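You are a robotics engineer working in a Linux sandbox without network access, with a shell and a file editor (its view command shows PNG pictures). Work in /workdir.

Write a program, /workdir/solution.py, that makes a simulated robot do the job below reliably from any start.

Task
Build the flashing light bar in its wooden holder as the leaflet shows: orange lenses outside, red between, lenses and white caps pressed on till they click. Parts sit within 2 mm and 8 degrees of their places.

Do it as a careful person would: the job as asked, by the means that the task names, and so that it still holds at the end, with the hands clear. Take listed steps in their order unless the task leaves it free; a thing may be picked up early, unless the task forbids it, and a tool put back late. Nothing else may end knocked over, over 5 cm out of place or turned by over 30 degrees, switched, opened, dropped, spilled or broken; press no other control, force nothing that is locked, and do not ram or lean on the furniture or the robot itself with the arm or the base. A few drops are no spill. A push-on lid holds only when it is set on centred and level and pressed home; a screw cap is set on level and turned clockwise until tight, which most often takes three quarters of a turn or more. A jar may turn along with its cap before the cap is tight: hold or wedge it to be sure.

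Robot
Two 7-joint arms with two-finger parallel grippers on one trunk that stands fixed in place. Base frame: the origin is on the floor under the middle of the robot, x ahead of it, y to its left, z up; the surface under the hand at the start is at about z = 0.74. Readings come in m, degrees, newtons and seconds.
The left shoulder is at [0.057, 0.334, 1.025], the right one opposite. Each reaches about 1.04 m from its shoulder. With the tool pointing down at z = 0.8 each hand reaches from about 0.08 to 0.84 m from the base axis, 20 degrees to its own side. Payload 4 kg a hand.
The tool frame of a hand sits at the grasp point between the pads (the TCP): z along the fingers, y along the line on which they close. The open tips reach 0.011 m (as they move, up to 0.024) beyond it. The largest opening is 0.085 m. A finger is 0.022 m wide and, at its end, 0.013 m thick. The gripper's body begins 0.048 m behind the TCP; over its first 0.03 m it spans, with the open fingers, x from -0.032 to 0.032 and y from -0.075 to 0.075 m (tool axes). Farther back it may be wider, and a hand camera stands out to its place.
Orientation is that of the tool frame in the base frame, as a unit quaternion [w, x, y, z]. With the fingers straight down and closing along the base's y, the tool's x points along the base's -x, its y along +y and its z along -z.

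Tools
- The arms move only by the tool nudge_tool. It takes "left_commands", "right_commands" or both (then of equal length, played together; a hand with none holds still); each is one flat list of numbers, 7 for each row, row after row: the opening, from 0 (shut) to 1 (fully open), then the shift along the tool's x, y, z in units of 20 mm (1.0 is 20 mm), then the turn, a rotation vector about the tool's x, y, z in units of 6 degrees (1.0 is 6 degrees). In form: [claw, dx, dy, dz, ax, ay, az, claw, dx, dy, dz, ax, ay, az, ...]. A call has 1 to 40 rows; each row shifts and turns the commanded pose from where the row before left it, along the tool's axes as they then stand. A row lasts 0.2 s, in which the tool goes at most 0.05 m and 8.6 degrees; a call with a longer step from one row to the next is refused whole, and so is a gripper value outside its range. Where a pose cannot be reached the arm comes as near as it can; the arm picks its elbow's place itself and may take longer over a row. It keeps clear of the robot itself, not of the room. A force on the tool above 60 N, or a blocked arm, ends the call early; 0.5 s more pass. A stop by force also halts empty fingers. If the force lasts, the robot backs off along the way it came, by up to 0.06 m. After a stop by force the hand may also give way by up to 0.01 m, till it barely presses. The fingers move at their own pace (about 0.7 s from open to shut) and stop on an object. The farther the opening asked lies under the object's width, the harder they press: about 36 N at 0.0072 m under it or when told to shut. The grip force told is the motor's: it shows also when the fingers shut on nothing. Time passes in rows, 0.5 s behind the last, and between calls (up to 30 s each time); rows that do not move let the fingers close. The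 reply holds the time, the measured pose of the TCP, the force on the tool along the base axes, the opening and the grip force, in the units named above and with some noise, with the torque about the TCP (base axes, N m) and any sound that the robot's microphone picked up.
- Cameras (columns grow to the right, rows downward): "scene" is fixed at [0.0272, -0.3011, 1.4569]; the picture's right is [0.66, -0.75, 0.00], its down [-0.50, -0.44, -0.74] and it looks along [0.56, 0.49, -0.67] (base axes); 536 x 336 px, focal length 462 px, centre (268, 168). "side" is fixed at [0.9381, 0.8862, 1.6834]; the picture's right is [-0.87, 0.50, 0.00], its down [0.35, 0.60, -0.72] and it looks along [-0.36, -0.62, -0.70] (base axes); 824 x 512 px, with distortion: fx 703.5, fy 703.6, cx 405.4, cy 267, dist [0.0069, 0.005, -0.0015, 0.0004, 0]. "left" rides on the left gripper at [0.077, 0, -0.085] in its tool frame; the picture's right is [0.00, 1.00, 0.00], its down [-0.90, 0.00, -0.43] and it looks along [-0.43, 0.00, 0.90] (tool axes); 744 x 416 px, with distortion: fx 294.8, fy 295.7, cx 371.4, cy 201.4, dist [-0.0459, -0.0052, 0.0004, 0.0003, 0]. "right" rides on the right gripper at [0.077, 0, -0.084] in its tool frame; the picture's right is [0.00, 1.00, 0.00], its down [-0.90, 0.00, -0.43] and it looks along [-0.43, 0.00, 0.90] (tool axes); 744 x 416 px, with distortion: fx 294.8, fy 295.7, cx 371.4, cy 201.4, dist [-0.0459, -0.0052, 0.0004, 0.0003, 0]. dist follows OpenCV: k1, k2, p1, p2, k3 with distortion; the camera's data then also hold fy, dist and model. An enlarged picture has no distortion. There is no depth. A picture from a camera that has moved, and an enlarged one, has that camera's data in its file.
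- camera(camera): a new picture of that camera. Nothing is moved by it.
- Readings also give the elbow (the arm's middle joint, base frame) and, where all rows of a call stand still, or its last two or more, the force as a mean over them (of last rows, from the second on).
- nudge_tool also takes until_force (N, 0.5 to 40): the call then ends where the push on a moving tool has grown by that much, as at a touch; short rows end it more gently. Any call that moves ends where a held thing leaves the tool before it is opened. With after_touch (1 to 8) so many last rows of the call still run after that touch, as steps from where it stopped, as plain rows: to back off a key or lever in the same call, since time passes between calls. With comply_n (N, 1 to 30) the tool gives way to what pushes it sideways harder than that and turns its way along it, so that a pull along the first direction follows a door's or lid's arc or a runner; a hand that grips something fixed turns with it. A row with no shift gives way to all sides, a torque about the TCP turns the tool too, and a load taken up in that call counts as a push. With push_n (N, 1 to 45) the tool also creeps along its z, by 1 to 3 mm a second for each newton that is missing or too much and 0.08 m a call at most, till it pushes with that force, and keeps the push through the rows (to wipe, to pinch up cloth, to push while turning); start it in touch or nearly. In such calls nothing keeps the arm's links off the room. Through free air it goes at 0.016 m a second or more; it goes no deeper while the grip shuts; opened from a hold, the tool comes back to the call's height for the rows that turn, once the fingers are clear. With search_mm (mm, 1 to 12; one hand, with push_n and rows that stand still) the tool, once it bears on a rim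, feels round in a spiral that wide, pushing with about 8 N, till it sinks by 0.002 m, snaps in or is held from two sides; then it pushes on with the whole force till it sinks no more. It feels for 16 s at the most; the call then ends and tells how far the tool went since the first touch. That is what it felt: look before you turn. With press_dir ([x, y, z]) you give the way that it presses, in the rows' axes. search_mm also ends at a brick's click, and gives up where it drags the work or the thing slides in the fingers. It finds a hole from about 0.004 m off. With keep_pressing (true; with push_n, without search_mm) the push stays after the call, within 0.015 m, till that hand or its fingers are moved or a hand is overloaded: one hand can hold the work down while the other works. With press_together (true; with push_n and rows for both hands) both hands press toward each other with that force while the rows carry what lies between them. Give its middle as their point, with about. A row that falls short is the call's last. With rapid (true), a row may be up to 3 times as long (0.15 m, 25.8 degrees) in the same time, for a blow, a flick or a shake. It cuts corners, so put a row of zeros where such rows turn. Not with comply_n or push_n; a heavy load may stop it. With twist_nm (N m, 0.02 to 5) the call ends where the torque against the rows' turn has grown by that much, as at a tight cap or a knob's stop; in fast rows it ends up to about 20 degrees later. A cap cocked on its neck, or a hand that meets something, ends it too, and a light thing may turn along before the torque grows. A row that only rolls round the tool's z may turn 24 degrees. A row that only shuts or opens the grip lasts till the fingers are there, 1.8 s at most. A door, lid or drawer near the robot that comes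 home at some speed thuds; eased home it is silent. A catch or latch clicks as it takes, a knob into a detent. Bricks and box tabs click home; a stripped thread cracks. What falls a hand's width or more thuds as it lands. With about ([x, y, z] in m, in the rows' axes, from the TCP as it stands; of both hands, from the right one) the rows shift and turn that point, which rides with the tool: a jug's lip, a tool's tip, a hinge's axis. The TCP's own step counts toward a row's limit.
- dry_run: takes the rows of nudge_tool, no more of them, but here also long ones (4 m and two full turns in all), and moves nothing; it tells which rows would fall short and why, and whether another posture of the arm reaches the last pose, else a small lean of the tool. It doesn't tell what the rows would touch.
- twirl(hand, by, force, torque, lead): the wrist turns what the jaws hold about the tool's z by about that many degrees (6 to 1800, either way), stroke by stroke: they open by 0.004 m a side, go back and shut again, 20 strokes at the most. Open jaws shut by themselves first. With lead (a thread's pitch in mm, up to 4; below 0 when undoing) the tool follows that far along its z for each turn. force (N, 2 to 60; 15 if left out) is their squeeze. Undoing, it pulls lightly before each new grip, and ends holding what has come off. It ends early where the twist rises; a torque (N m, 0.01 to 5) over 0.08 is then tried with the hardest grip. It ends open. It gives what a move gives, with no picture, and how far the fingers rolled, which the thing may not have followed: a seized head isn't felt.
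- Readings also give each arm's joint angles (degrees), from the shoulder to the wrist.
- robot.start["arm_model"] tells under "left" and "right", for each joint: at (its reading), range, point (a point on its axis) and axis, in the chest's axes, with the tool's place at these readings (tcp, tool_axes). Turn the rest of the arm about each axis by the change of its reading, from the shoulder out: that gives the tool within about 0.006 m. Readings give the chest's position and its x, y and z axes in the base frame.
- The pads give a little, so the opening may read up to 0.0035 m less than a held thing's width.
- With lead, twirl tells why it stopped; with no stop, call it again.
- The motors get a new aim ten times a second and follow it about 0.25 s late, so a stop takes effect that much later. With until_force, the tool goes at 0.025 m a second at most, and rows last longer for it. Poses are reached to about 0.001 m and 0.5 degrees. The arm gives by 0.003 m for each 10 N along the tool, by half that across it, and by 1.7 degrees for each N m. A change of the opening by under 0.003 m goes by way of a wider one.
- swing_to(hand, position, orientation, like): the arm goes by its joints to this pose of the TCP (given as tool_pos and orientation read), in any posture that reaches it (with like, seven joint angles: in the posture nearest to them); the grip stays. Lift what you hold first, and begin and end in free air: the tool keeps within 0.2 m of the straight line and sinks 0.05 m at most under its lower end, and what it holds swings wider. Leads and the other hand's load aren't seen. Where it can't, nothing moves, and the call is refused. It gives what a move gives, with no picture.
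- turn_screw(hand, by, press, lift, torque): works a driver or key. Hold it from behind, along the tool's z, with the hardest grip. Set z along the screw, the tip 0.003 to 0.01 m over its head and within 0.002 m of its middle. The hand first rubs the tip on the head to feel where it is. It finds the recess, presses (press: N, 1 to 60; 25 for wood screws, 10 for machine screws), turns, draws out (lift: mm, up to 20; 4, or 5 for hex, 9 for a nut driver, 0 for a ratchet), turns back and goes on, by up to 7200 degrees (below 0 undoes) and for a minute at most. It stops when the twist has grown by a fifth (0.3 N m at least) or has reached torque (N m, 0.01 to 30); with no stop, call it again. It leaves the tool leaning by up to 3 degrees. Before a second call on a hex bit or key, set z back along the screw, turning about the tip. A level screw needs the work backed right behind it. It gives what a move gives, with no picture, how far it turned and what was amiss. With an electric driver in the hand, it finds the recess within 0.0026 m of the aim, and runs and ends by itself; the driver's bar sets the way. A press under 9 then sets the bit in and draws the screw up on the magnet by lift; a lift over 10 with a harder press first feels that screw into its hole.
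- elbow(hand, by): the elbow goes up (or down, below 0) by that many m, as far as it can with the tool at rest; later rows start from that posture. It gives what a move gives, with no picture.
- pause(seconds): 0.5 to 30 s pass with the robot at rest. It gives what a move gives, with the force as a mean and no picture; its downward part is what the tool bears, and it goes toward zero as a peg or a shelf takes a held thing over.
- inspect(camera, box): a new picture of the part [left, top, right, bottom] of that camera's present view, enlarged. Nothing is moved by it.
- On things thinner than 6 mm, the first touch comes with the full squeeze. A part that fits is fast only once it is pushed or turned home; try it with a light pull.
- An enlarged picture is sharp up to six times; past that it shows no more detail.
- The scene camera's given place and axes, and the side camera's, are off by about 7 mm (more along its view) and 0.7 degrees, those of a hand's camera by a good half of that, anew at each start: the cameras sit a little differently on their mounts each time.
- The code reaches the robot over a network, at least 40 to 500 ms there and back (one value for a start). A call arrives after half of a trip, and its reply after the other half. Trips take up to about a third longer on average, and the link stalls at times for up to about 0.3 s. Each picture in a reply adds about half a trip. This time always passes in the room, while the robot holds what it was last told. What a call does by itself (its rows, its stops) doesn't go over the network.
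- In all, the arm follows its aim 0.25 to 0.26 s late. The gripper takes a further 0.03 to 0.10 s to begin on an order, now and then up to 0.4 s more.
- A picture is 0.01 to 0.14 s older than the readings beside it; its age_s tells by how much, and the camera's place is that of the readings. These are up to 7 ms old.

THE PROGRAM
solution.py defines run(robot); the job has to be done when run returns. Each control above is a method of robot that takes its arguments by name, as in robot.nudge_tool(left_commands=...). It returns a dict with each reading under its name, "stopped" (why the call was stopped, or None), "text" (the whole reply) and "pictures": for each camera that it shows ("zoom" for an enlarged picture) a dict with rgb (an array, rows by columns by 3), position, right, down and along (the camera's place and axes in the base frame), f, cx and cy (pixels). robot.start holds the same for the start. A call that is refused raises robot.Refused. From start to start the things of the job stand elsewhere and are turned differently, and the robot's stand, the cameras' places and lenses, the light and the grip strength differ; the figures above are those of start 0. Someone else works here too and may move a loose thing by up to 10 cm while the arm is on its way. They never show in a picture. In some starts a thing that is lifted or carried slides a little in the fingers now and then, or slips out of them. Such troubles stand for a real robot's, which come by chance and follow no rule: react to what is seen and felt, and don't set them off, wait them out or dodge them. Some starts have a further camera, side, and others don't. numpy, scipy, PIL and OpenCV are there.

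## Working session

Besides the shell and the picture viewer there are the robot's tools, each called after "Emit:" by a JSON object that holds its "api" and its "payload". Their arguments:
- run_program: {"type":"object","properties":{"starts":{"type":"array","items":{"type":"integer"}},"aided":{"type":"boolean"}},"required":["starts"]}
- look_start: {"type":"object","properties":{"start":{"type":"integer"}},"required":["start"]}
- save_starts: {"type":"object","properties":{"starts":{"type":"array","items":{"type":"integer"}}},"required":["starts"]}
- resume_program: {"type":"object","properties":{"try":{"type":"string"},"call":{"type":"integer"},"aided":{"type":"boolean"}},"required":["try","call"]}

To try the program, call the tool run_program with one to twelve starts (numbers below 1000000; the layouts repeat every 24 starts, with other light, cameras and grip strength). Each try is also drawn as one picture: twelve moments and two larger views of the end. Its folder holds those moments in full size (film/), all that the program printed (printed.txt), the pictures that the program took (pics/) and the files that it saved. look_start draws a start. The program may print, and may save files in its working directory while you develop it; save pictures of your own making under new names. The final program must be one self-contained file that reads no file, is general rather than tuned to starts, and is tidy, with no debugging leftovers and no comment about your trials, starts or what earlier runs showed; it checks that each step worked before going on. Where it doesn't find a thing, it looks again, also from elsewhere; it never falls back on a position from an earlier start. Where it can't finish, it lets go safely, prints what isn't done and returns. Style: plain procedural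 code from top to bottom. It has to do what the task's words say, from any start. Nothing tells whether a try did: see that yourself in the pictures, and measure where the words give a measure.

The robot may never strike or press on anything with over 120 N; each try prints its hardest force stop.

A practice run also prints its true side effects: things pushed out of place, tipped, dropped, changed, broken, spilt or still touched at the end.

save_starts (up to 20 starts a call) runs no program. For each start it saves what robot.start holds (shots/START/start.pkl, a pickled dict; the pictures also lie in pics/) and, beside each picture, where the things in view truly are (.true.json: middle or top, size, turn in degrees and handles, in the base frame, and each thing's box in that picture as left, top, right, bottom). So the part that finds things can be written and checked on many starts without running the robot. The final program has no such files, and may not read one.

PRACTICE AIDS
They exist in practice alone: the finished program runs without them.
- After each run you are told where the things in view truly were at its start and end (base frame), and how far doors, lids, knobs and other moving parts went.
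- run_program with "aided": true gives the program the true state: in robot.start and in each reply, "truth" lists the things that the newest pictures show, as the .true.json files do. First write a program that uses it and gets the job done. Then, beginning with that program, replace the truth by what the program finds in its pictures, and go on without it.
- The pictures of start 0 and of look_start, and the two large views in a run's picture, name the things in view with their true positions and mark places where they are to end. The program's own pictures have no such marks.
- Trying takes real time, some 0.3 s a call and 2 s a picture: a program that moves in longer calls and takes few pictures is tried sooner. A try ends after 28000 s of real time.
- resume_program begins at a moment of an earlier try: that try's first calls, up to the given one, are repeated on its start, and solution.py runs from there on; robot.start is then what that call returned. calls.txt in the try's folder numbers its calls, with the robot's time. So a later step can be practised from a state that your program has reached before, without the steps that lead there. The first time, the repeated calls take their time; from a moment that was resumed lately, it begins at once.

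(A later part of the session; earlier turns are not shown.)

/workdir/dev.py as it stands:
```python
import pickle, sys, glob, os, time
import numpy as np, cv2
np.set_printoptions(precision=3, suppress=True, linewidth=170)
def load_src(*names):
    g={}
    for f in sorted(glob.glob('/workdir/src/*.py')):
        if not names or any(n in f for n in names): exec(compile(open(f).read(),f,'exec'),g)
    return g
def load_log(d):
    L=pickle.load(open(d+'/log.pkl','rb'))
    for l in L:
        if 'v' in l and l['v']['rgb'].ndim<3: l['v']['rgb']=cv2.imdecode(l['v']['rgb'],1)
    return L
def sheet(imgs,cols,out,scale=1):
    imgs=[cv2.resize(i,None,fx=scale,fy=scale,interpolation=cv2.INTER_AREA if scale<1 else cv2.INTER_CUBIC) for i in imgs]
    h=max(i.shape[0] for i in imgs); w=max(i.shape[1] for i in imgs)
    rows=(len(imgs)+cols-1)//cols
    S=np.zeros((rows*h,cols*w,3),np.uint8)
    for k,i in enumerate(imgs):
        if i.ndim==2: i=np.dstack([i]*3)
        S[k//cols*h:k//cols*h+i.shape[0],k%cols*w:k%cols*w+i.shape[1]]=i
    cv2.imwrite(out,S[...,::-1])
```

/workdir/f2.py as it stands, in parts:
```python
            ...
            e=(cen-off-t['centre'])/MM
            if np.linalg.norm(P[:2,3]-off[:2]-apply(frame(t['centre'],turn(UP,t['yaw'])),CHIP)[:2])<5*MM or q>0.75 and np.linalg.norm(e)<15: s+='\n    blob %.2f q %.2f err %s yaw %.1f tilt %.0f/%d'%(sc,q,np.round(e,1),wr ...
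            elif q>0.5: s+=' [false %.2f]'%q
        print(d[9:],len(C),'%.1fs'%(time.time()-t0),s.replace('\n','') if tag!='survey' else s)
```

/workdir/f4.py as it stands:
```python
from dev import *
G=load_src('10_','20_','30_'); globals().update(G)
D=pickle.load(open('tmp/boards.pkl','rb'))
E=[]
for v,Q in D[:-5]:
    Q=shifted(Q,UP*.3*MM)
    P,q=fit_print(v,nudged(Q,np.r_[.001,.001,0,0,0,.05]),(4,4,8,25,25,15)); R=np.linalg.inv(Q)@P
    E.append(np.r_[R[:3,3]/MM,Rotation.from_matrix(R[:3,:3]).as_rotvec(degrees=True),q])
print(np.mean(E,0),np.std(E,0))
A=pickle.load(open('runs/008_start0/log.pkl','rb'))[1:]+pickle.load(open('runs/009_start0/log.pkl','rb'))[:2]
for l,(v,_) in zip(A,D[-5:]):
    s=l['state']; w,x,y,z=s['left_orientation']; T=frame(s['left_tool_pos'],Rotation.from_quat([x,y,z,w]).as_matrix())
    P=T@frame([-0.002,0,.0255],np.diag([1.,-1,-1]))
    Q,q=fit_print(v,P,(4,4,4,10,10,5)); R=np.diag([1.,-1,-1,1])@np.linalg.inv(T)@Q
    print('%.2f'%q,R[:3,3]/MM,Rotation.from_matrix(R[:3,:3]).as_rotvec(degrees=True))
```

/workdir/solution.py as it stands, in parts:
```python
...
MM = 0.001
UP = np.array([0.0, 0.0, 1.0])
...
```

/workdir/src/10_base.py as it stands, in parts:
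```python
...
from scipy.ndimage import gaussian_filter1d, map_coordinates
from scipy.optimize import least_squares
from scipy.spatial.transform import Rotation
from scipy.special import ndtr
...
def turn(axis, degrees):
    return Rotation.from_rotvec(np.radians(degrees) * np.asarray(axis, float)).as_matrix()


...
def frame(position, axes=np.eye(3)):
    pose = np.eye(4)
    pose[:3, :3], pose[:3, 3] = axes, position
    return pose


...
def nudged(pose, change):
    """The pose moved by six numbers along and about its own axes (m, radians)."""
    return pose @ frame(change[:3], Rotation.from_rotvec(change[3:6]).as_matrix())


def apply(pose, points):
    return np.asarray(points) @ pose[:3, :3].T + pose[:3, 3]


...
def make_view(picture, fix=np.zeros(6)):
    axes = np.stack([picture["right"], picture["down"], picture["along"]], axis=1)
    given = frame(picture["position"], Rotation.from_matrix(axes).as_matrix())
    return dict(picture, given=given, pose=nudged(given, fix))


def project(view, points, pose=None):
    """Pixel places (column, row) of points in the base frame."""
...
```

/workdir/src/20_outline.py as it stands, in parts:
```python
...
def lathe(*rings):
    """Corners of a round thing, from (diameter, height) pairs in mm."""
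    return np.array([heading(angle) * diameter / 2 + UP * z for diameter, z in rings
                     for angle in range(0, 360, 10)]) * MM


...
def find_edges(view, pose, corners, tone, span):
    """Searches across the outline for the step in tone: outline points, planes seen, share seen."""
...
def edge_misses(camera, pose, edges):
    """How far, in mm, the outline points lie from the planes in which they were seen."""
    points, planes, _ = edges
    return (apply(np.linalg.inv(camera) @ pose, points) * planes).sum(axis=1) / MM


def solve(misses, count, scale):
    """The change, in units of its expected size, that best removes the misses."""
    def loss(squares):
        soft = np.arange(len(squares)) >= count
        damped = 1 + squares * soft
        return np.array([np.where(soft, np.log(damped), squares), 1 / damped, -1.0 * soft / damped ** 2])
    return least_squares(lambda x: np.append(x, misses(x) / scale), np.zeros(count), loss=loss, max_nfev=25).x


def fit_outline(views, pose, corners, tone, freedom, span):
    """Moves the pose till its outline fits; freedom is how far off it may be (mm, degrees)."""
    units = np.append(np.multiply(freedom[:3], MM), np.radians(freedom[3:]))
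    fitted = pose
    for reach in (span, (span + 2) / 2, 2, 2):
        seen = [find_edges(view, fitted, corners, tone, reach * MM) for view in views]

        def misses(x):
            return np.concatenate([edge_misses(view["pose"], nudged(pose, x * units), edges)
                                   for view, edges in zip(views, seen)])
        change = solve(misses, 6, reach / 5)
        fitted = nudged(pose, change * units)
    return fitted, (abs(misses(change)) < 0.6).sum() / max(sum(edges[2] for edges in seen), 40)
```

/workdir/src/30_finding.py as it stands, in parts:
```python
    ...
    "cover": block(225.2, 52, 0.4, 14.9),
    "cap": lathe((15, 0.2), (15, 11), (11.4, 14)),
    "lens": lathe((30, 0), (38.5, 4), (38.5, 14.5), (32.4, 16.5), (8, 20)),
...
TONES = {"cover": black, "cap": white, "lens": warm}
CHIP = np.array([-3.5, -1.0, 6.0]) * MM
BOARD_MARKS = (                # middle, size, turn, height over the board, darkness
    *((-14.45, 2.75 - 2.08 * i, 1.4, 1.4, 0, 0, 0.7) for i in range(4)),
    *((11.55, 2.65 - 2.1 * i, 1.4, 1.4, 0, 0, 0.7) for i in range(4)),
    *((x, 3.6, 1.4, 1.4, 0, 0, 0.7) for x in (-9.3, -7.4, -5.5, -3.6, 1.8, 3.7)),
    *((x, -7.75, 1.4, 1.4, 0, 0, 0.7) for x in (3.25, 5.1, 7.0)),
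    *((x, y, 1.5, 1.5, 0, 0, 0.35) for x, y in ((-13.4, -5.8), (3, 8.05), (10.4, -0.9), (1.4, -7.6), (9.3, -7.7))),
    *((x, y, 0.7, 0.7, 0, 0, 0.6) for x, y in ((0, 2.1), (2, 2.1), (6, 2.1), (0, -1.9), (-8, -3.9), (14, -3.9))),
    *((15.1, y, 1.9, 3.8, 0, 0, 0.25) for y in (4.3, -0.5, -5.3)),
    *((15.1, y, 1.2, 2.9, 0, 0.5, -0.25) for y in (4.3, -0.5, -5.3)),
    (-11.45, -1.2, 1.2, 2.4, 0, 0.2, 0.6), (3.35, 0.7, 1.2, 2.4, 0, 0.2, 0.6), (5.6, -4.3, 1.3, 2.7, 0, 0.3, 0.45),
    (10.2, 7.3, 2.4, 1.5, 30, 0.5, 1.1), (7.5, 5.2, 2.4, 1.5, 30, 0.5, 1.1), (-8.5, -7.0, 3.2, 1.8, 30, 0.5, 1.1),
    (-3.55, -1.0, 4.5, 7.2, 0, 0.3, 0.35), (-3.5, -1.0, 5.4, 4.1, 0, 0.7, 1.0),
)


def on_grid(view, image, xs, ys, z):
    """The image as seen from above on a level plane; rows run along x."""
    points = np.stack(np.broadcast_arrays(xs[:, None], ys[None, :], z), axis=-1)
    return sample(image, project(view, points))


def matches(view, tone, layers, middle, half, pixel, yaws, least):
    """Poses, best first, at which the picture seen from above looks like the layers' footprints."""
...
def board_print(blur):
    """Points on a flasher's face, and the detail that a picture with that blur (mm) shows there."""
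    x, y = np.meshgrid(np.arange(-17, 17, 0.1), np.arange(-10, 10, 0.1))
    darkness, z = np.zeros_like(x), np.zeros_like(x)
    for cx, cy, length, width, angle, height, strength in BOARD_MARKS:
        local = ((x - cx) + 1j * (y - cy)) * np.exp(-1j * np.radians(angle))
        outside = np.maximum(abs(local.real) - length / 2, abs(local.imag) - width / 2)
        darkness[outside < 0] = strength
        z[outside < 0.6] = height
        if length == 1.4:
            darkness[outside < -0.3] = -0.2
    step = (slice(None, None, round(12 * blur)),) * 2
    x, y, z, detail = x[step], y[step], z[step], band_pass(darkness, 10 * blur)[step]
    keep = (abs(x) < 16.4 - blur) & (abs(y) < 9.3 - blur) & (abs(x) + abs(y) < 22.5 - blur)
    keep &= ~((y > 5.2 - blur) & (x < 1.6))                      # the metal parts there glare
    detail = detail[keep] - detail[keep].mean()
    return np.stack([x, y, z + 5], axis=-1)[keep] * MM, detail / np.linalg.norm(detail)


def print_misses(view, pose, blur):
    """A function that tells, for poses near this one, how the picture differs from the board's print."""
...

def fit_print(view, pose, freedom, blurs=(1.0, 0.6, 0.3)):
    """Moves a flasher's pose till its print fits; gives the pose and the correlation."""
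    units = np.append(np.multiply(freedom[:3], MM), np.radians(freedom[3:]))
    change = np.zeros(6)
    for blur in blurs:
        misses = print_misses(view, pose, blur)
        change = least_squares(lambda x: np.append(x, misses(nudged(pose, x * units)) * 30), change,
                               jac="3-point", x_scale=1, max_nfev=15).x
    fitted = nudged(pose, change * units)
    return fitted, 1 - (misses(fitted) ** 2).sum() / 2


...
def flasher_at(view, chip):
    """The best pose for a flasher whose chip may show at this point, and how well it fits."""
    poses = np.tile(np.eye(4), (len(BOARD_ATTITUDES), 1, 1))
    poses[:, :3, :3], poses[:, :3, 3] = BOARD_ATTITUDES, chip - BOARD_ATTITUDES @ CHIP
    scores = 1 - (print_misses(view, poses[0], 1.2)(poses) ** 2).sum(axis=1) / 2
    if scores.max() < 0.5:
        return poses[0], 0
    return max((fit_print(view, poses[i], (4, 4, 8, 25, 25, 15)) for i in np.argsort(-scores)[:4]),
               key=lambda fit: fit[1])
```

View /workdir/tmp/a.png

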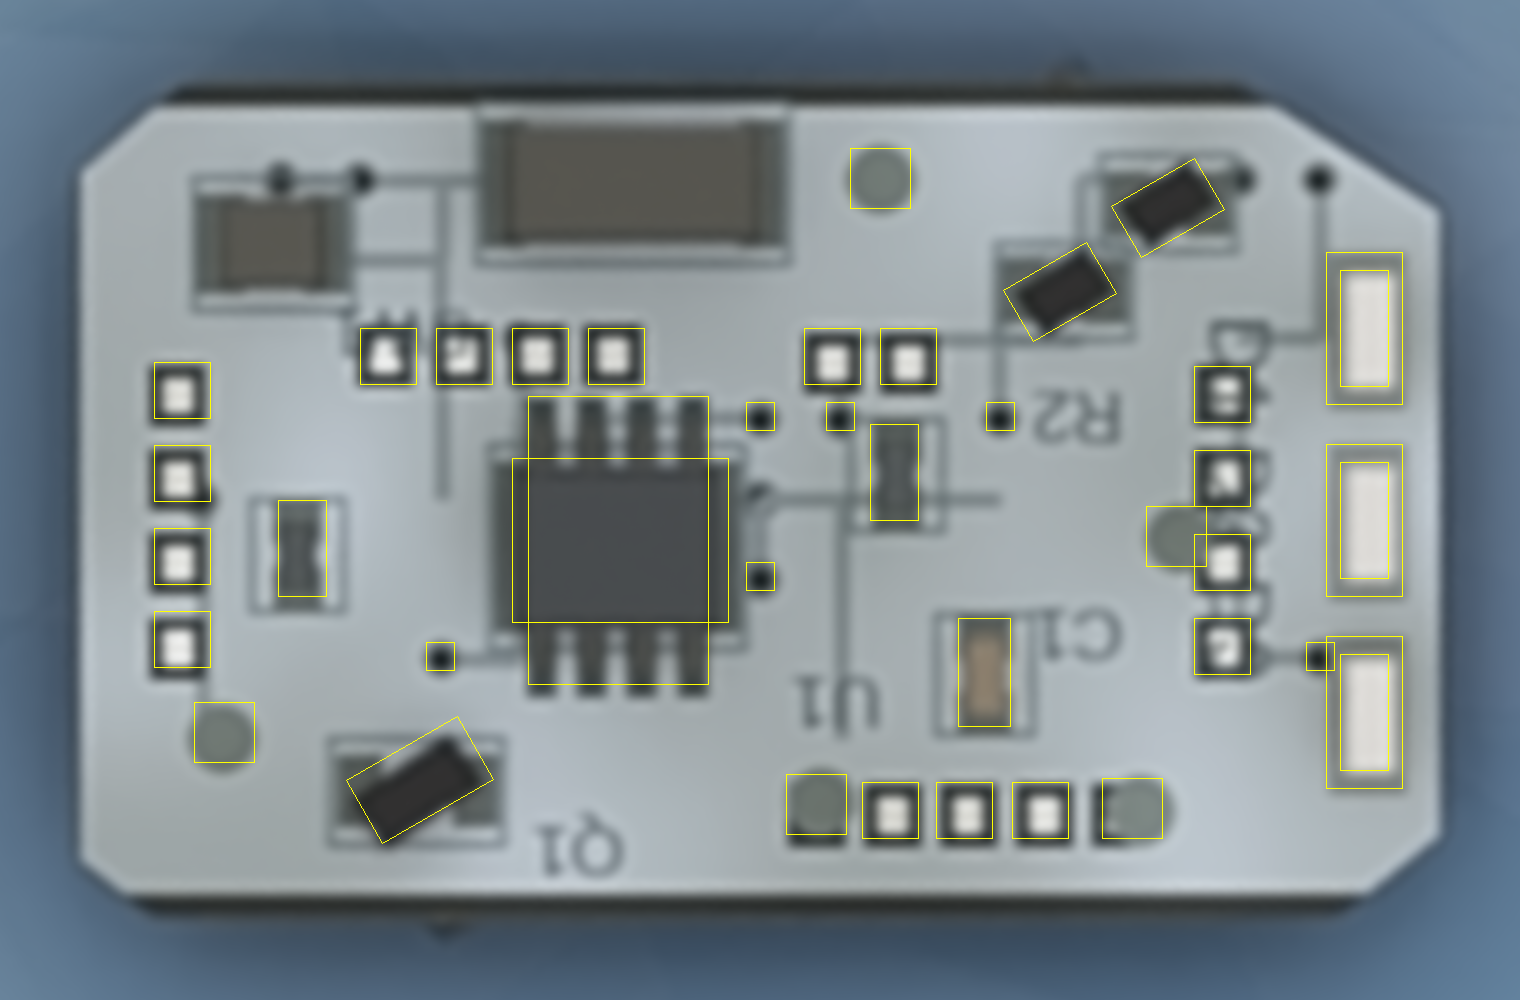

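```bash
cd /workdir && python3 - <<'EOF'
s=open('src/30_finding.py').read()
a=s.index('BOARD_MARKS = ('); b=s.index('def on_grid')
s=s[:a]+'''BOARD_MARKS = (                # middle, size, turn, height over the board, darkness
    *((-14.53, 2.6 - 2.1 * i, 1.4, 1.4, 0, 0, 0.7) for i in range(4)),
    *((11.62, 2.65 - 2.1 * i, 1.4, 1.4, 0, 0, 0.7) for i in range(4)),
    *((-9.37 + 1.9 * i, 3.57, 1.4, 1.4, 0, 0, 0.7) for i in range(4)),
    *((1.82 + 1.9 * i, 3.43, 1.4, 1.4, 0, 0, 0.7) for i in range(2)),
    *((3.3 + 1.9 * i, -7.88, 1.4, 1.4, 0, 0, 0.7) for i in range(3)),
    *((x, y, 1.5, 1.5, 0, 0, 0.35) for x, y in ((-13.45, -5.95), (3, 8), (10.5, -1), (1.4, -7.7), (9.4, -7.8))),
    *((x, y, 0.7, 0.7, 0, 0, 0.6) for x, y in ((0, 2), (2, 2), (6, 2), (0, -2), (-8, -4), (14, -4))),
    *((15.15, y, 1.9, 3.8, 0, 0, 0.25) for y in (4.2, -0.6, -5.35)),
    *((15.15, y, 1.2, 2.9, 0, 0.5, -0.25) for y in (4.2, -0.6, -5.35)),
    (-11.5, -1.35, 1.2, 2.6, 0, 0.2, 0.6), (3.4, 0.6, 1.2, 2.6, 0, 0.2, 0.6), (5.65, -4.35, 1.3, 2.7, 0, 0.3, 0.45),
    (10.2, 7.35, 2.4, 1.5, 30, 0.5, 1.1), (7.55, 5.2, 2.4, 1.5, 30, 0.5, 1.1), (-8.55, -7.25, 3.2, 1.7, 30, 0.5, 1.1),
    (-3.55, -1.15, 4.5, 7.4, 0, 0.3, 0.35), (-3.55, -1.15, 5.6, 4.2, 0, 0.7, 1.0),
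)


'''+s[b:]
s=s.replace('z + 5]','z + 4.8]').replace('CHIP = np.array([-3.5, -1.0, 6.0])','CHIP = np.array([-3.55, -1.15, 5.5])')
s=s.replace('"cap": lathe((15, 0.2), (15, 11), (11.4, 14))','"cap": lathe((15, 0), (15, 11), (9, 14.1))')
open('src/30_finding.py','w').write(s)
EOF
sed -i 's/Q=shifted(Q,UP\*.3\*MM)/Q=shifted(Q,UP*.5*MM)/' f4.py; python3 f4.py; sed -i 's/q>0.75 and/q>0.45 and/; s/elif q>0.5/elif q>0.3/' f2.py; python3 f2.py survey
```

```text
[ 0.083  0.161 -0.199  1.667 -0.286  0.061  0.776] [0.189 0.476 0.477 5.767 1.328 0.118 0.015]
0.66 [ -1.946   0.004 -23.493] [-1.262  0.015  0.631]
0.63 [ -2.011   0.035 -23.824] [-0.704  0.406  0.173]
0.62 [ -1.649   0.013 -24.17 ] [-0.669  0.331  0.21 ]
0.68 [  0.526  -0.028 -24.009] [-0.188 -0.185 -0.017]
0.66 [  0.489  -0.364 -24.173] [-0.403 -0.258  0.021]
Still running in the background as job /tmp/bash_jobs.1000/1461d232f45a (pid 2186).
```

```bash
cd /workdir && kill -- -$(cat /tmp/bash_jobs.1000/1461d232f45a/pid); cat > f6.py <<'EOF'
from dev import *
G=load_src('10_','20_','30_'); globals().update(G)
CAL=pickle.load(open('tmp/cal.pkl','rb'))
TR=[];FA=[]
for d in ['runs/011_start1']+sorted(glob.glob('runs/012*')):
    L=load_log(d); fix,H=CAL[d,'left']; c=L[0]['c']; off=H[:3,3]-[c[0],c[1],.74]
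    T={tuple(t['centre']):t for l in L for t in l['truth'] or [] if t['name']=='flasher unit'}
    for l in [l for l in L if l['tag']=='survey']:
        v=l['v']; v['pose']=nudged(v['given'],fix); t0=time.time()
        C=matches(v,dark,[(lathe((6,6)),1)],l['t'],(0.14,0.22),0.7*MM,[0],0.5)
        for P,sc in C:
            chip=P[:3,3]+UP*5.5*MM
            poses = np.tile(np.eye(4), (len(BOARD_ATTITUDES), 1, 1))
            poses[:, :3, :3], poses[:, :3, 3] = BOARD_ATTITUDES, chip - BOARD_ATTITUDES @ CHIP
            s=[(1 - (print_misses(v, poses[0], b)(poses) ** 2).sum(axis=1) / 2).max() for b in (1.4,1.0,0.8)]
            ok=any(np.linalg.norm(P[:2,3]-off[:2]-apply(frame(t['centre'],turn(UP,t['yaw'])),CHIP)[:2])<4.5*MM+.6*(t['centre'][2]-.743) for t in T.values())
            (TR if ok else FA).append([sc]+s)
    print(d,time.time()-t0,flush=True)
TR=np.array(TR);FA=np.array(FA); print(len(TR),len(FA))
print(np.percentile(TR,[0,3,10,50,90],axis=0)); print(np.percentile(FA,[50,90,97,99,100],axis=0)); print(TR[np.argsort(TR[:,3])[:8]])
EOF
timeout 550 python3 f6.py
```

```text
runs/011_start1 2.4189603328704834
runs/012_start10 2.0965473651885986
runs/012_start2 1.9905683994293213
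runs/012_start4 2.1012070178985596
runs/012_start5 2.2590956687927246
runs/012_start6 2.0994629859924316
runs/012_start7 1.91294264793396
runs/012_start8 2.1237940788269043
runs/012_start9 1.9832236766815186
48 1172
[[0.543 0.548 0.462 0.391]
 [0.752 0.702 0.589 0.505]
 [0.799 0.766 0.679 0.57 ]
 [0.818 0.845 0.809 0.764]
 [0.833 0.88  0.864 0.829]]
[[0.595 0.562 0.468 0.404]
 [0.747 0.694 0.586 0.525]
 [0.804 0.752 0.649 0.594]
 [0.837 0.804 0.694 0.632]
 [0.883 0.834 0.72  0.67 ]]
[[0.543 0.548 0.462 0.391]
 [0.724 0.758 0.567 0.487]
 [0.804 0.748 0.674 0.531]
 [0.818 0.76  0.633 0.548]
 [0.825 0.671 0.62  0.549]
 [0.834 0.775 0.743 0.579]
 [0.819 0.769 0.682 0.593]
 [0.829 0.775 0.734 0.605]]
```

```bash
cd /workdir && python3 - <<'EOF'
s=open('src/20_outline.py').read()
a=s.index('def solve'); b=s.index('def fit_outline')
s=s[:a]+'''def solve(misses, change, rounds=6):
    """The change, in units of its expected size, that best removes the misses; big ones count little."""
    unit = np.eye(len(change))
    for _ in range(rounds):
        values = misses(change)
        slopes = np.array([misses(change + 0.01 * step) - values for step in unit]) / 0.01
        weighted = slopes / (1 + values ** 2)
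        change = change - np.linalg.solve(weighted @ slopes.T + unit, weighted @ values + change)
    return change


def in_units(freedom):
    return np.append(np.multiply(freedom[:3], MM), np.radians(freedom[3:]))


'''+s[b:]
a=s.index('def fit_outline')
s=s[:a]+'''def fit_outline(view, pose, corners, tone, freedom, span):
    """Moves the pose till its outline fits; freedom is how far off it may be (mm, degrees)."""
    units, change = in_units(freedom), np.zeros(6)
    for reach in (span, (span + 2) / 2, 2, 2):
        edges = find_edges(view, nudged(pose, change * units), corners, tone, reach * MM)
        change = solve(lambda x: edge_misses(view["pose"], nudged(pose, x * units), edges) * 5 / reach, change)
    fitted = nudged(pose, change * units)
    return fitted, (abs(edge_misses(view["pose"], fitted, edges)) < 0.6).sum() / max(edges[2], 40)
'''
open('src/20_outline.py','w').write(s)
s=open('src/30_finding.py').read()
a=s.index('def fit_print'); b=s.index('BOARD_ATT')
s=s[:a]+'''def fit_print(view, pose, freedom, blurs=(1.0, 0.6, 0.3)):
    """Moves a flasher's pose till its print fits; gives the pose and the correlation."""
    units, change = in_units(freedom), np.zeros(6)
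    for blur in blurs:
        misses = print_misses(view, pose, blur)
        change = solve(lambda x: misses(nudged(pose, x * units)) * 20, change)
    fitted = nudged(pose, change * units)
    return fitted, 1 - (misses(fitted) ** 2).sum() / 2


'''+s[b:]
a=s.index('    scores = 1 - (print_misses')
s=s[:a]+'''    scores = 1 - (print_misses(view, poses[0], 1.0)(poses) ** 2).sum(axis=1) / 2
    best = [i for i in np.argsort(-scores)[:5] if scores[i] > 0.53]
    rough = [fit_print(view, poses[i], (4, 4, 8, 25, 25, 15), (1.0,)) for i in best]
    fine = [fit_print(view, pose, (3, 3, 6, 15, 15, 8), (0.6, 0.4)) for pose, score in rough if score > 0.7]
    return max(fine, key=lambda fit: fit[1], default=(poses[0], 0))
'''
open('src/30_finding.py','w').write(s)
s=open('src/10_base.py').read().replace('from scipy.optimize import least_squares\n',''); open('src/10_base.py','w').write(s)
EOF
sed -i 's/elif q>0.3/elif q>0.4/' f2.py; python3 f4.py; timeout 500 python3 f2.py survey
```

```text
[ 0.413  0.514 -0.217  4.281 -1.914  0.142  0.771] [0.395 0.55  1.612 6.992 2.515 0.228 0.017]
0.65 [ -0.713   0.013 -21.922] [-1.345 -1.18   0.476]
0.61 [  0.203   0.052 -21.013] [-0.623 -1.673 -0.103]
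0.61 [ -0.076   0.031 -22.172] [-0.655 -1.25  -0.021]
0.67 [  1.059  -0.023 -23.32 ] [-0.129 -0.718 -0.065]
0.66 [  0.398  -0.361 -24.275] [-0.432 -0.289  0.031]
start1 21 1.2s 
start1 39 2.1s 
    blob 0.83 q 0.77 err [-0.5 -0.8  0.4] yaw 0.6 tilt 0/0
start1 37 2.3s 
    blob 0.83 q 0.84 err [ 0.3  0.5 -1.4] yaw 0.4 tilt 1/0
    blob 0.82 q 0.79 err [ 1.6  3.4 -8.7] yaw -1.4 tilt 8/0
    blob 0.82 q 0.79 err [ 0.8  0.9 -2.4] yaw -0.8 tilt 5/0
start1 30 1.3s 
    blob 0.82 q 0.82 err [ 1.9  0.1 -3. ] yaw 0.5 tilt 1/0
start10 31 1.3s 
start10 35 1.7s 
    blob 0.82 q 0.81 err [ 0.8  0.6 -2.7] yaw -0.0 tilt 2/0
start10 40 2.2s 
    blob 0.83 q 0.83 err [-1.6  0.8  0.3] yaw -0.8 tilt 1/0
    blob 0.82 q 0.83 err [ 1.2 -0.3 -2. ] yaw -0.5 tilt 2/0
    blob 0.82 q 0.85 err [ 1.5 -0.5 -3.9] yaw -0.4 tilt 2/0
start10 31 1.2s 
    blob 0.82 q 0.83 err [ 0.3  0.  -1.8] yaw -0.7 tilt 3/0
start2 27 1.1s 
start2 31 1.3s 
start2 40 2.1s 
    blob 0.82 q 0.82 err [-0.6  0.1  0.9] yaw -0.3 tilt 1/0
    blob 0.81 q 0.81 err [-0.1  0.4  0.9] yaw 0.3 tilt 3/0
start2 31 1.5s 
    blob 0.82 q 0.76 err [ 0.4 -0.2 -0.3] yaw 1.1 tilt 11/0
    blob 0.82 q 0.85 err [-0.1  0.7  0.4] yaw 0.5 tilt 1/0
start4 34 1.6s 
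    blob 0.84 q 0.78 err [ 1.4  1.2 -2.7] yaw 0.2 tilt 2/0
start4 35 2.0s 
    blob 0.84 q 0.78 err [ 0.5 -0.3 -1. ] yaw -0.2 tilt 17/17
start4 40 2.2s 
    blob 0.83 q 0.80 err [-0.2 -0.1 -0.1] yaw -0.1 tilt 17/17
    blob 0.82 q 0.80 err [-0.6 -0.1  1.2] yaw 0.3 tilt 1/0
start4 32 1.5s 
    blob 0.83 q 0.80 err [-0.6  1.   1.1] yaw 0.4 tilt 1/0
    blob 0.79 q 0.69 err [-0.4 -0.4  4.1] yaw -0.9 tilt 19/0
start5 36 1.9s 
    blob 0.83 q 0.83 err [ 0.5 -0.3 -0.3] yaw 0.1 tilt 0/0
start5 40 2.2s 
    blob 0.81 q 0.79 err [-0.1  0.  -0.3] yaw 0.6 tilt 1/0
    blob 0.79 q 0.81 err [-0.3 -0.1 -0. ] yaw 0.2 tilt 13/14
start5 40 2.4s 
    blob 0.82 q 0.80 err [-1.1  1.2  0.5] yaw 0.1 tilt 14/14
    blob 0.81 q 0.82 err [-0.9  1.1  0.1] yaw 0.1 tilt 1/0
    blob 0.72 q 0.77 err [-0.5 -0.2 -0.7] yaw 0.4 tilt 33/34
start5 37 1.5s 
    blob 0.80 q 0.85 err [ 0.4 -0.5 -2.5] yaw -0.0 tilt 1/0
start6 23 1.0s 
start6 40 1.7s 
    blob 0.84 q 0.83 err [ 1.7 -0.  -0.7] yaw -0.6 tilt 0/0
start6 40 2.5s 
    blob 0.82 q 0.83 err [ 1.7 -0.6 -3. ] yaw -1.5 tilt 2/0
    blob 0.82 q 0.81 err [-2.   1.2  1.6] yaw -0.4 tilt 1/0
    blob 0.81 q 0.77 err [ 0.5  0.2 -0.2] yaw -0.2 tilt 0/0
start6 30 1.3s 
    blob 0.81 q 0.84 err [ 0.7 -0.2 -0.8] yaw 0.2 tilt 1/0
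start7 26 1.3s 
start7 35 1.9s 
    blob 0.82 q 0.82 err [ 0.3  0.1 -2. ] yaw -0.7 tilt 2/0
start7 37 2.7s 
    blob 0.84 q 0.83 err [ 1.1  0.8 -2.5] yaw -0.7 tilt 3/0
    blob 0.82 q 0.83 err [ 1.5 -0.3 -3.5] yaw 0.1 tilt 3/0
    blob 0.80 q 0.71 err [-0.7  0.4  4.7] yaw -0.3 tilt 17/0
start7 30 1.4s 
start8 24 1.2s 
start8 39 2.0s 
    blob 0.80 q 0.67 err [-0.  -1.2  1.7] yaw -0.1 tilt 1/0
start8 40 2.5s 
    blob 0.82 q 0.79 err [0.4 1.4 0.9] yaw 0.3 tilt 1/0
    blob 0.81 q 0.83 err [ 0.8  0.1 -3.2] yaw 0.1 tilt 40/41
start8 35 1.7s 
    blob 0.81 q 0.76 err [-0.4 -0.3  0.5] yaw 1.0 tilt 10/0
    blob 0.80 q 0.84 err [ 0.4 -0.2 -1. ] yaw -0.4 tilt 1/0
start9 21 0.9s 
start9 40 1.9s 
    blob 0.82 q 0.83 err [ 1.1 -0.8  0.2] yaw -0.9 tilt 14/14
start9 40 2.6s 
    blob 0.82 q 0.70 err [ 0.2 -0.1 -1.5] yaw -0.1 tilt 8/0
    blob 0.82 q 0.85 err [ 0.1 -0.3 -0.5] yaw -0.1 tilt 1/0
    blob 0.81 q 0.83 err [-0.8 -0.1 -0.5] yaw -0.7 tilt 14/14
start9 33 1.6s 
    blob 0.81 q 0.75 err [1.1 0.3 1.4] yaw -0.8 tilt 7/0
    blob 0.81 q 0.79 err [ 0.3  0.6 -0.8] yaw 0.6 tilt 3/0
```

```bash
cd /workdir && python3 - <<'EOF'
s=open('src/20_outline.py').read()
a=s.index('def solve'); b=s.index('def in_units')
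s=s[:a]+'''def solve(misses, change, rounds=8):
    """The change, in units of its expected size, that best removes the misses; big ones count little."""
    unit = np.eye(len(change))
    for _ in range(rounds):
        values = misses(change)
        slopes = np.array([misses(change + 0.004 * nudge) - values for nudge in unit]) / 0.004
        weighted = slopes / (1 + values ** 2)
        step = np.linalg.solve(weighted @ slopes.T + unit, weighted @ values + change)
        change = min((change - step * size for size in (0.5, 1, 2, 4)),
                     key=lambda x: x @ x + np.log1p(misses(x) ** 2).sum())
        if abs(step).max() < 0.004:
            break
    return change


'''+s[b:]
open('src/20_outline.py','w').write(s)
EOF
cat >> f4.py <<'EOF'
for l,(v,_) in zip(A,D[-5:]):
    s=l['state']; w,x,y,z=s['left_orientation']; T=frame(s['left_tool_pos'],Rotation.from_quat([x,y,z,w]).as_matrix())
    for dx,dz in ((2,0),(-2,0),(0,3),(0,-3),(4,0)):
        P=T@frame([dx*MM,0,.024+dz*MM],np.diag([1.,-1,-1]))
        Q,q=fit_print(v,P,(4,.5,4,1,10,1)); R=np.diag([1.,-1,-1,1])@np.linalg.inv(T)@Q
        print('%.2f'%q,np.round(R[[0,2],3]/MM,1),end=' | ')
    print()
EOF
time python3 f4.py
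```

```text
[ 0.138  0.152 -0.113  1.308 -0.582  0.083  0.777] [0.166 0.354 0.634 4.486 0.686 0.107 0.014]
0.65 [ -1.525   0.014 -22.931] [-1.304 -0.453  0.575]
0.62 [ -0.761   0.049 -22.236] [-0.672 -0.802 -0.003]
0.61 [ -0.141   0.022 -22.245] [-0.729 -1.135  0.   ]
0.67 [  0.875  -0.024 -23.555] [-0.156 -0.552 -0.044]
0.66 [  0.716  -0.367 -23.872] [-0.451 -0.558  0.008]
0.19 [11.5 -6.4] | 0.65 [ -1.2 -22.6] | 0.13 [ 12.5 -11.4] | 0.65 [ -1.  -22.2] | 0.13 [19.3 -6.4] | 
0.61 [ -0.1 -21.4] | 0.62 [ -0.5 -21.9] | 0.62 [ -0.8 -22.3] | 0.62 [ -0.4 -21.8] | 0.06 [ 13.6 -10.7] | 
0.61 [ -0.1 -22.2] | 0.62 [ -0.4 -22.5] | 0.62 [ -0.5 -22.7] | 0.61 [  0.1 -22. ] | 0.14 [19.9 -2.2] | 
0.67 [  0.9 -23.5] | 0.67 [  0.9 -23.5] | 0.67 [  0.9 -23.5] | 0.67 [  1.4 -22.9] | 0.67 [  1.4 -22.9] | 
0.66 [  0.8 -23.8] | 0.66 [  0.8 -23.8] | 0.66 [  0.5 -24.1] | 0.66 [  1.  -23.5] | 0.66 [  1.4 -23. ] | 
real	0m15.560s
user	0m12.986s
sys	0m2.727s
```

```bash
cd /workdir && python3 - <<'EOF'
s=open('src/30_finding.py').read()
s=s.replace('''    keep &= ~((y > 5.2 - blur) & (x < 1.6))                      # the metal parts there glare
''','''    keep &= ~((y > 5.2 - blur) & (x < 1.6))                      # the metal parts there glare
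    if blur < 0.4:                                               # only the flat print is exact
        keep &= (z == 0) & (abs(detail) > 0.15)
''').replace('z[outside < 0.6] = height','z[outside < 0.6 + height] = height').replace('(slice(None, None, round(12 * blur)),)','(slice(None, None, round(10 * blur)),)')
open('src/30_finding.py','w').write(s)
EOF
sed -i 's/fit_print(v,P,(4,.5,4,1,10,1))/fit_print(v,fit_print(v,P,(2,.5,1,1,2,1),(0.8,))[0],(4,.5,4,1,10,1),(0.5,.25))/; s/(4,4,8,25,25,15))/(4,4,8,25,25,15),(1,.5,.25))/; s/(4,4,4,10,10,5))/(4,4,4,10,10,5),(.5,.25))/' f4.py; time python3 f4.py
```

```text
[0.012 0.078 0.419 0.514 0.022 0.153 0.927] [0.234 0.124 0.536 0.783 0.913 0.132 0.005]
0.90 [ -1.55    0.122 -22.851] [-0.161 -0.246  0.546]
0.81 [ -1.143   0.114 -22.562] [ 0.075 -0.292  0.101]
0.83 [ -1.021   0.091 -23.199] [ 0.01  -0.265  0.142]
0.86 [  0.698  -0.015 -23.713] [-0.046 -0.436  0.069]
0.85 [  0.484  -0.331 -24.105] [-0.032 -0.252  0.047]
0.21 [15.1 -5.4] | 0.90 [ -1.8 -23.2] | 0.06 [13.6 -9.5] | 0.84 [ -2.2 -23.7] | 0.11 [ 11.1 -17.5] | 
0.17 [21.6  3.2] | 0.81 [ -1.2 -22.6] | 0.10 [14.5 -8.6] | 0.73 [ -1.6 -23.1] | 0.21 [14.7 -9.3] | 
0.83 [ -1.  -23.1] | 0.83 [ -1.  -23.2] | 0.83 [ -1.2 -23.4] | 0.75 [ -1.3 -23.5] | 0.25 [18.7 -4. ] | 
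0.86 [  0.7 -23.7] | 0.86 [  0.7 -23.7] | 0.86 [  0.5 -24. ] | 0.86 [  0.8 -23.6] | 0.86 [  0.7 -23.7] | 
0.85 [  0.4 -24.2] | 0.85 [  0.4 -24.2] | 0.85 [  0.4 -24.2] | 0.85 [  0.5 -24.1] | 0.85 [  0.5 -24.1] | 
real	0m15.310s
user	0m13.202s
sys	0m2.292s
```

```bash
cd /workdir && python3 - <<'EOF'
from dev import *
S=pickle.load(open('shots/4/start.pkl','rb'))
P=S['pictures']; print(P.keys(), S['left_tool_pos'],S['right_tool_pos'])
im=[cv2.resize(P['scene']['rgb'],None,fx=2,fy=2,interpolation=cv2.INTER_CUBIC)]
S=pickle.load(open('shots/0/start.pkl','rb')); P=S['pictures']
im+=[cv2.resize(P['scene']['rgb'],None,fx=2,fy=2,interpolation=cv2.INTER_CUBIC),P['side']['rgb']]
sheet(im[1:],2,'tmp/a.png')
EOF
```

```text
dict_keys(['scene', 'right', 'left', 'side']) [0.5017, 0.379, 1.0636] [0.4384, -0.1387, 1.0476]
```

View /workdir/tmp/a.png

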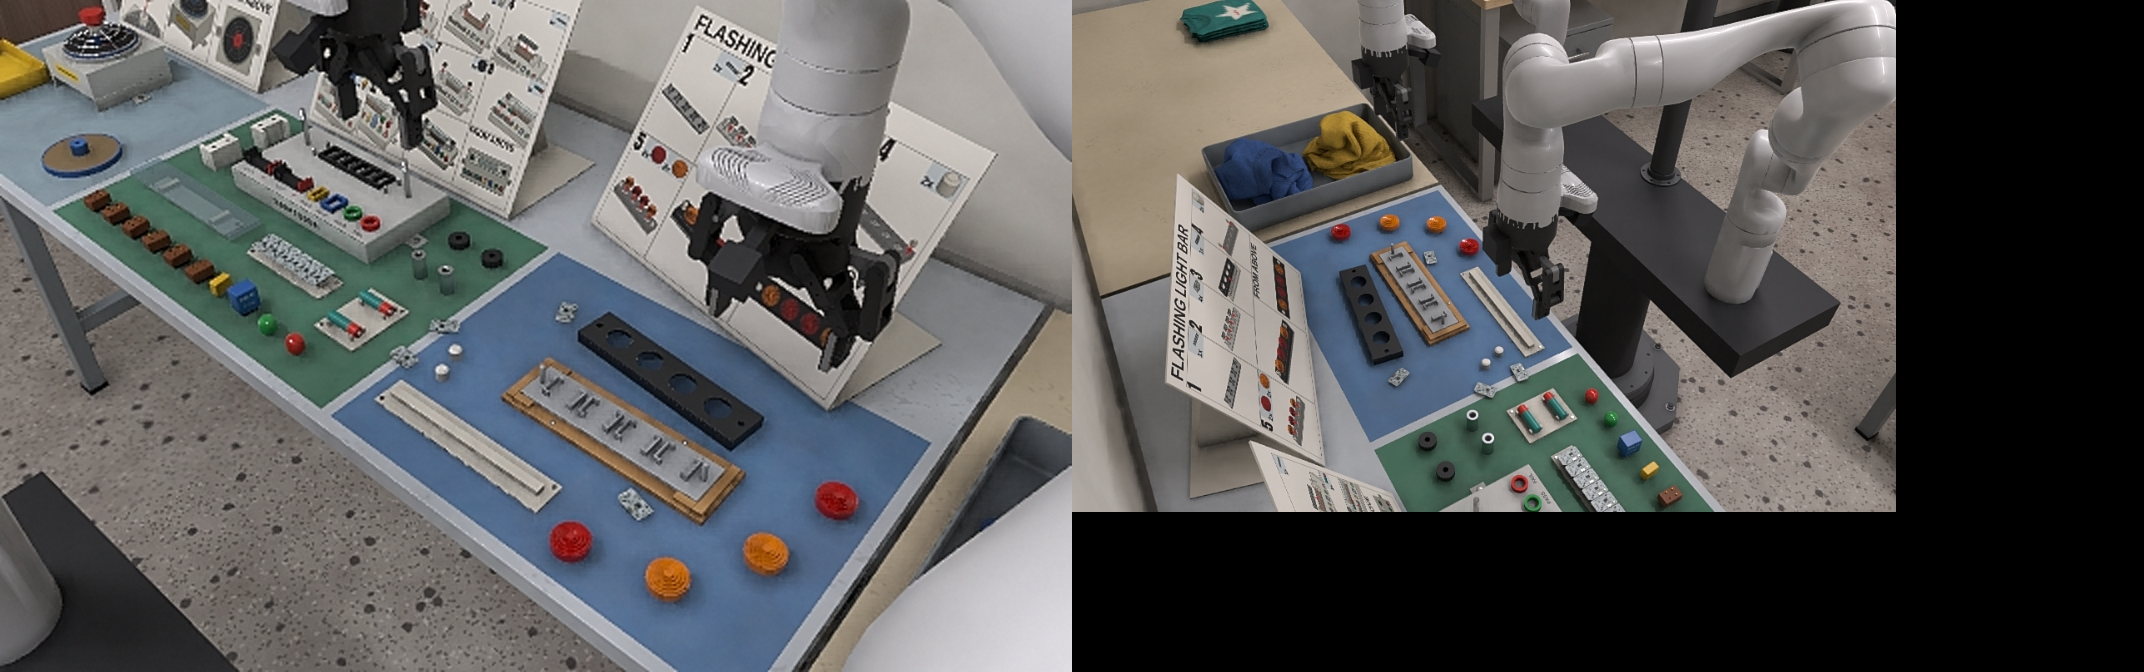

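```bash
cd /workdir && python3 - <<'EOF'
from dev import *
from scipy.optimize import least_squares
G=load_src('10_'); globals().update(G)
S=pickle.load(open('shots/0/start.pkl','rb')); P=S['pictures']
a,b=make_view(P['scene']),make_view(P['side'])
for n,p,q in (('top+',(698,5),(93,385)),('top-',(997,155),(106,175)),('bot+',(593,222),(253,462)),('bot-',(829,408),(230,272))):
    s=least_squares(lambda X:np.r_[project(a,X)-np.array(p)/2,project(b,X)-q],[.8,0,.8]); print(n,s.x,s.fun)
EOF
cat runs/009_start0/calls.txt | head -5; grep -n "dry_run" -r e*.py devlib.py | head -5
```

```text
top+ [1.008 0.273 1.003] [ 5.954 -3.449  2.787  1.916]
top- [ 0.898 -0.132  1.002] [ 4.942 -3.959  3.97   3.958]
bot+ [0.858 0.3   0.744] [ 6.459 -2.279  3.568  1.356]
bot- [ 0.749 -0.097  0.746] [ 4.735 -2.326  4.148  2.343]
1 2.4 s nudge_tool
2 6.3 s nudge_tool
3 7.9 s nudge_tool
4 8.8 s nudge_tool
5 9.6 s nudge_tool
```

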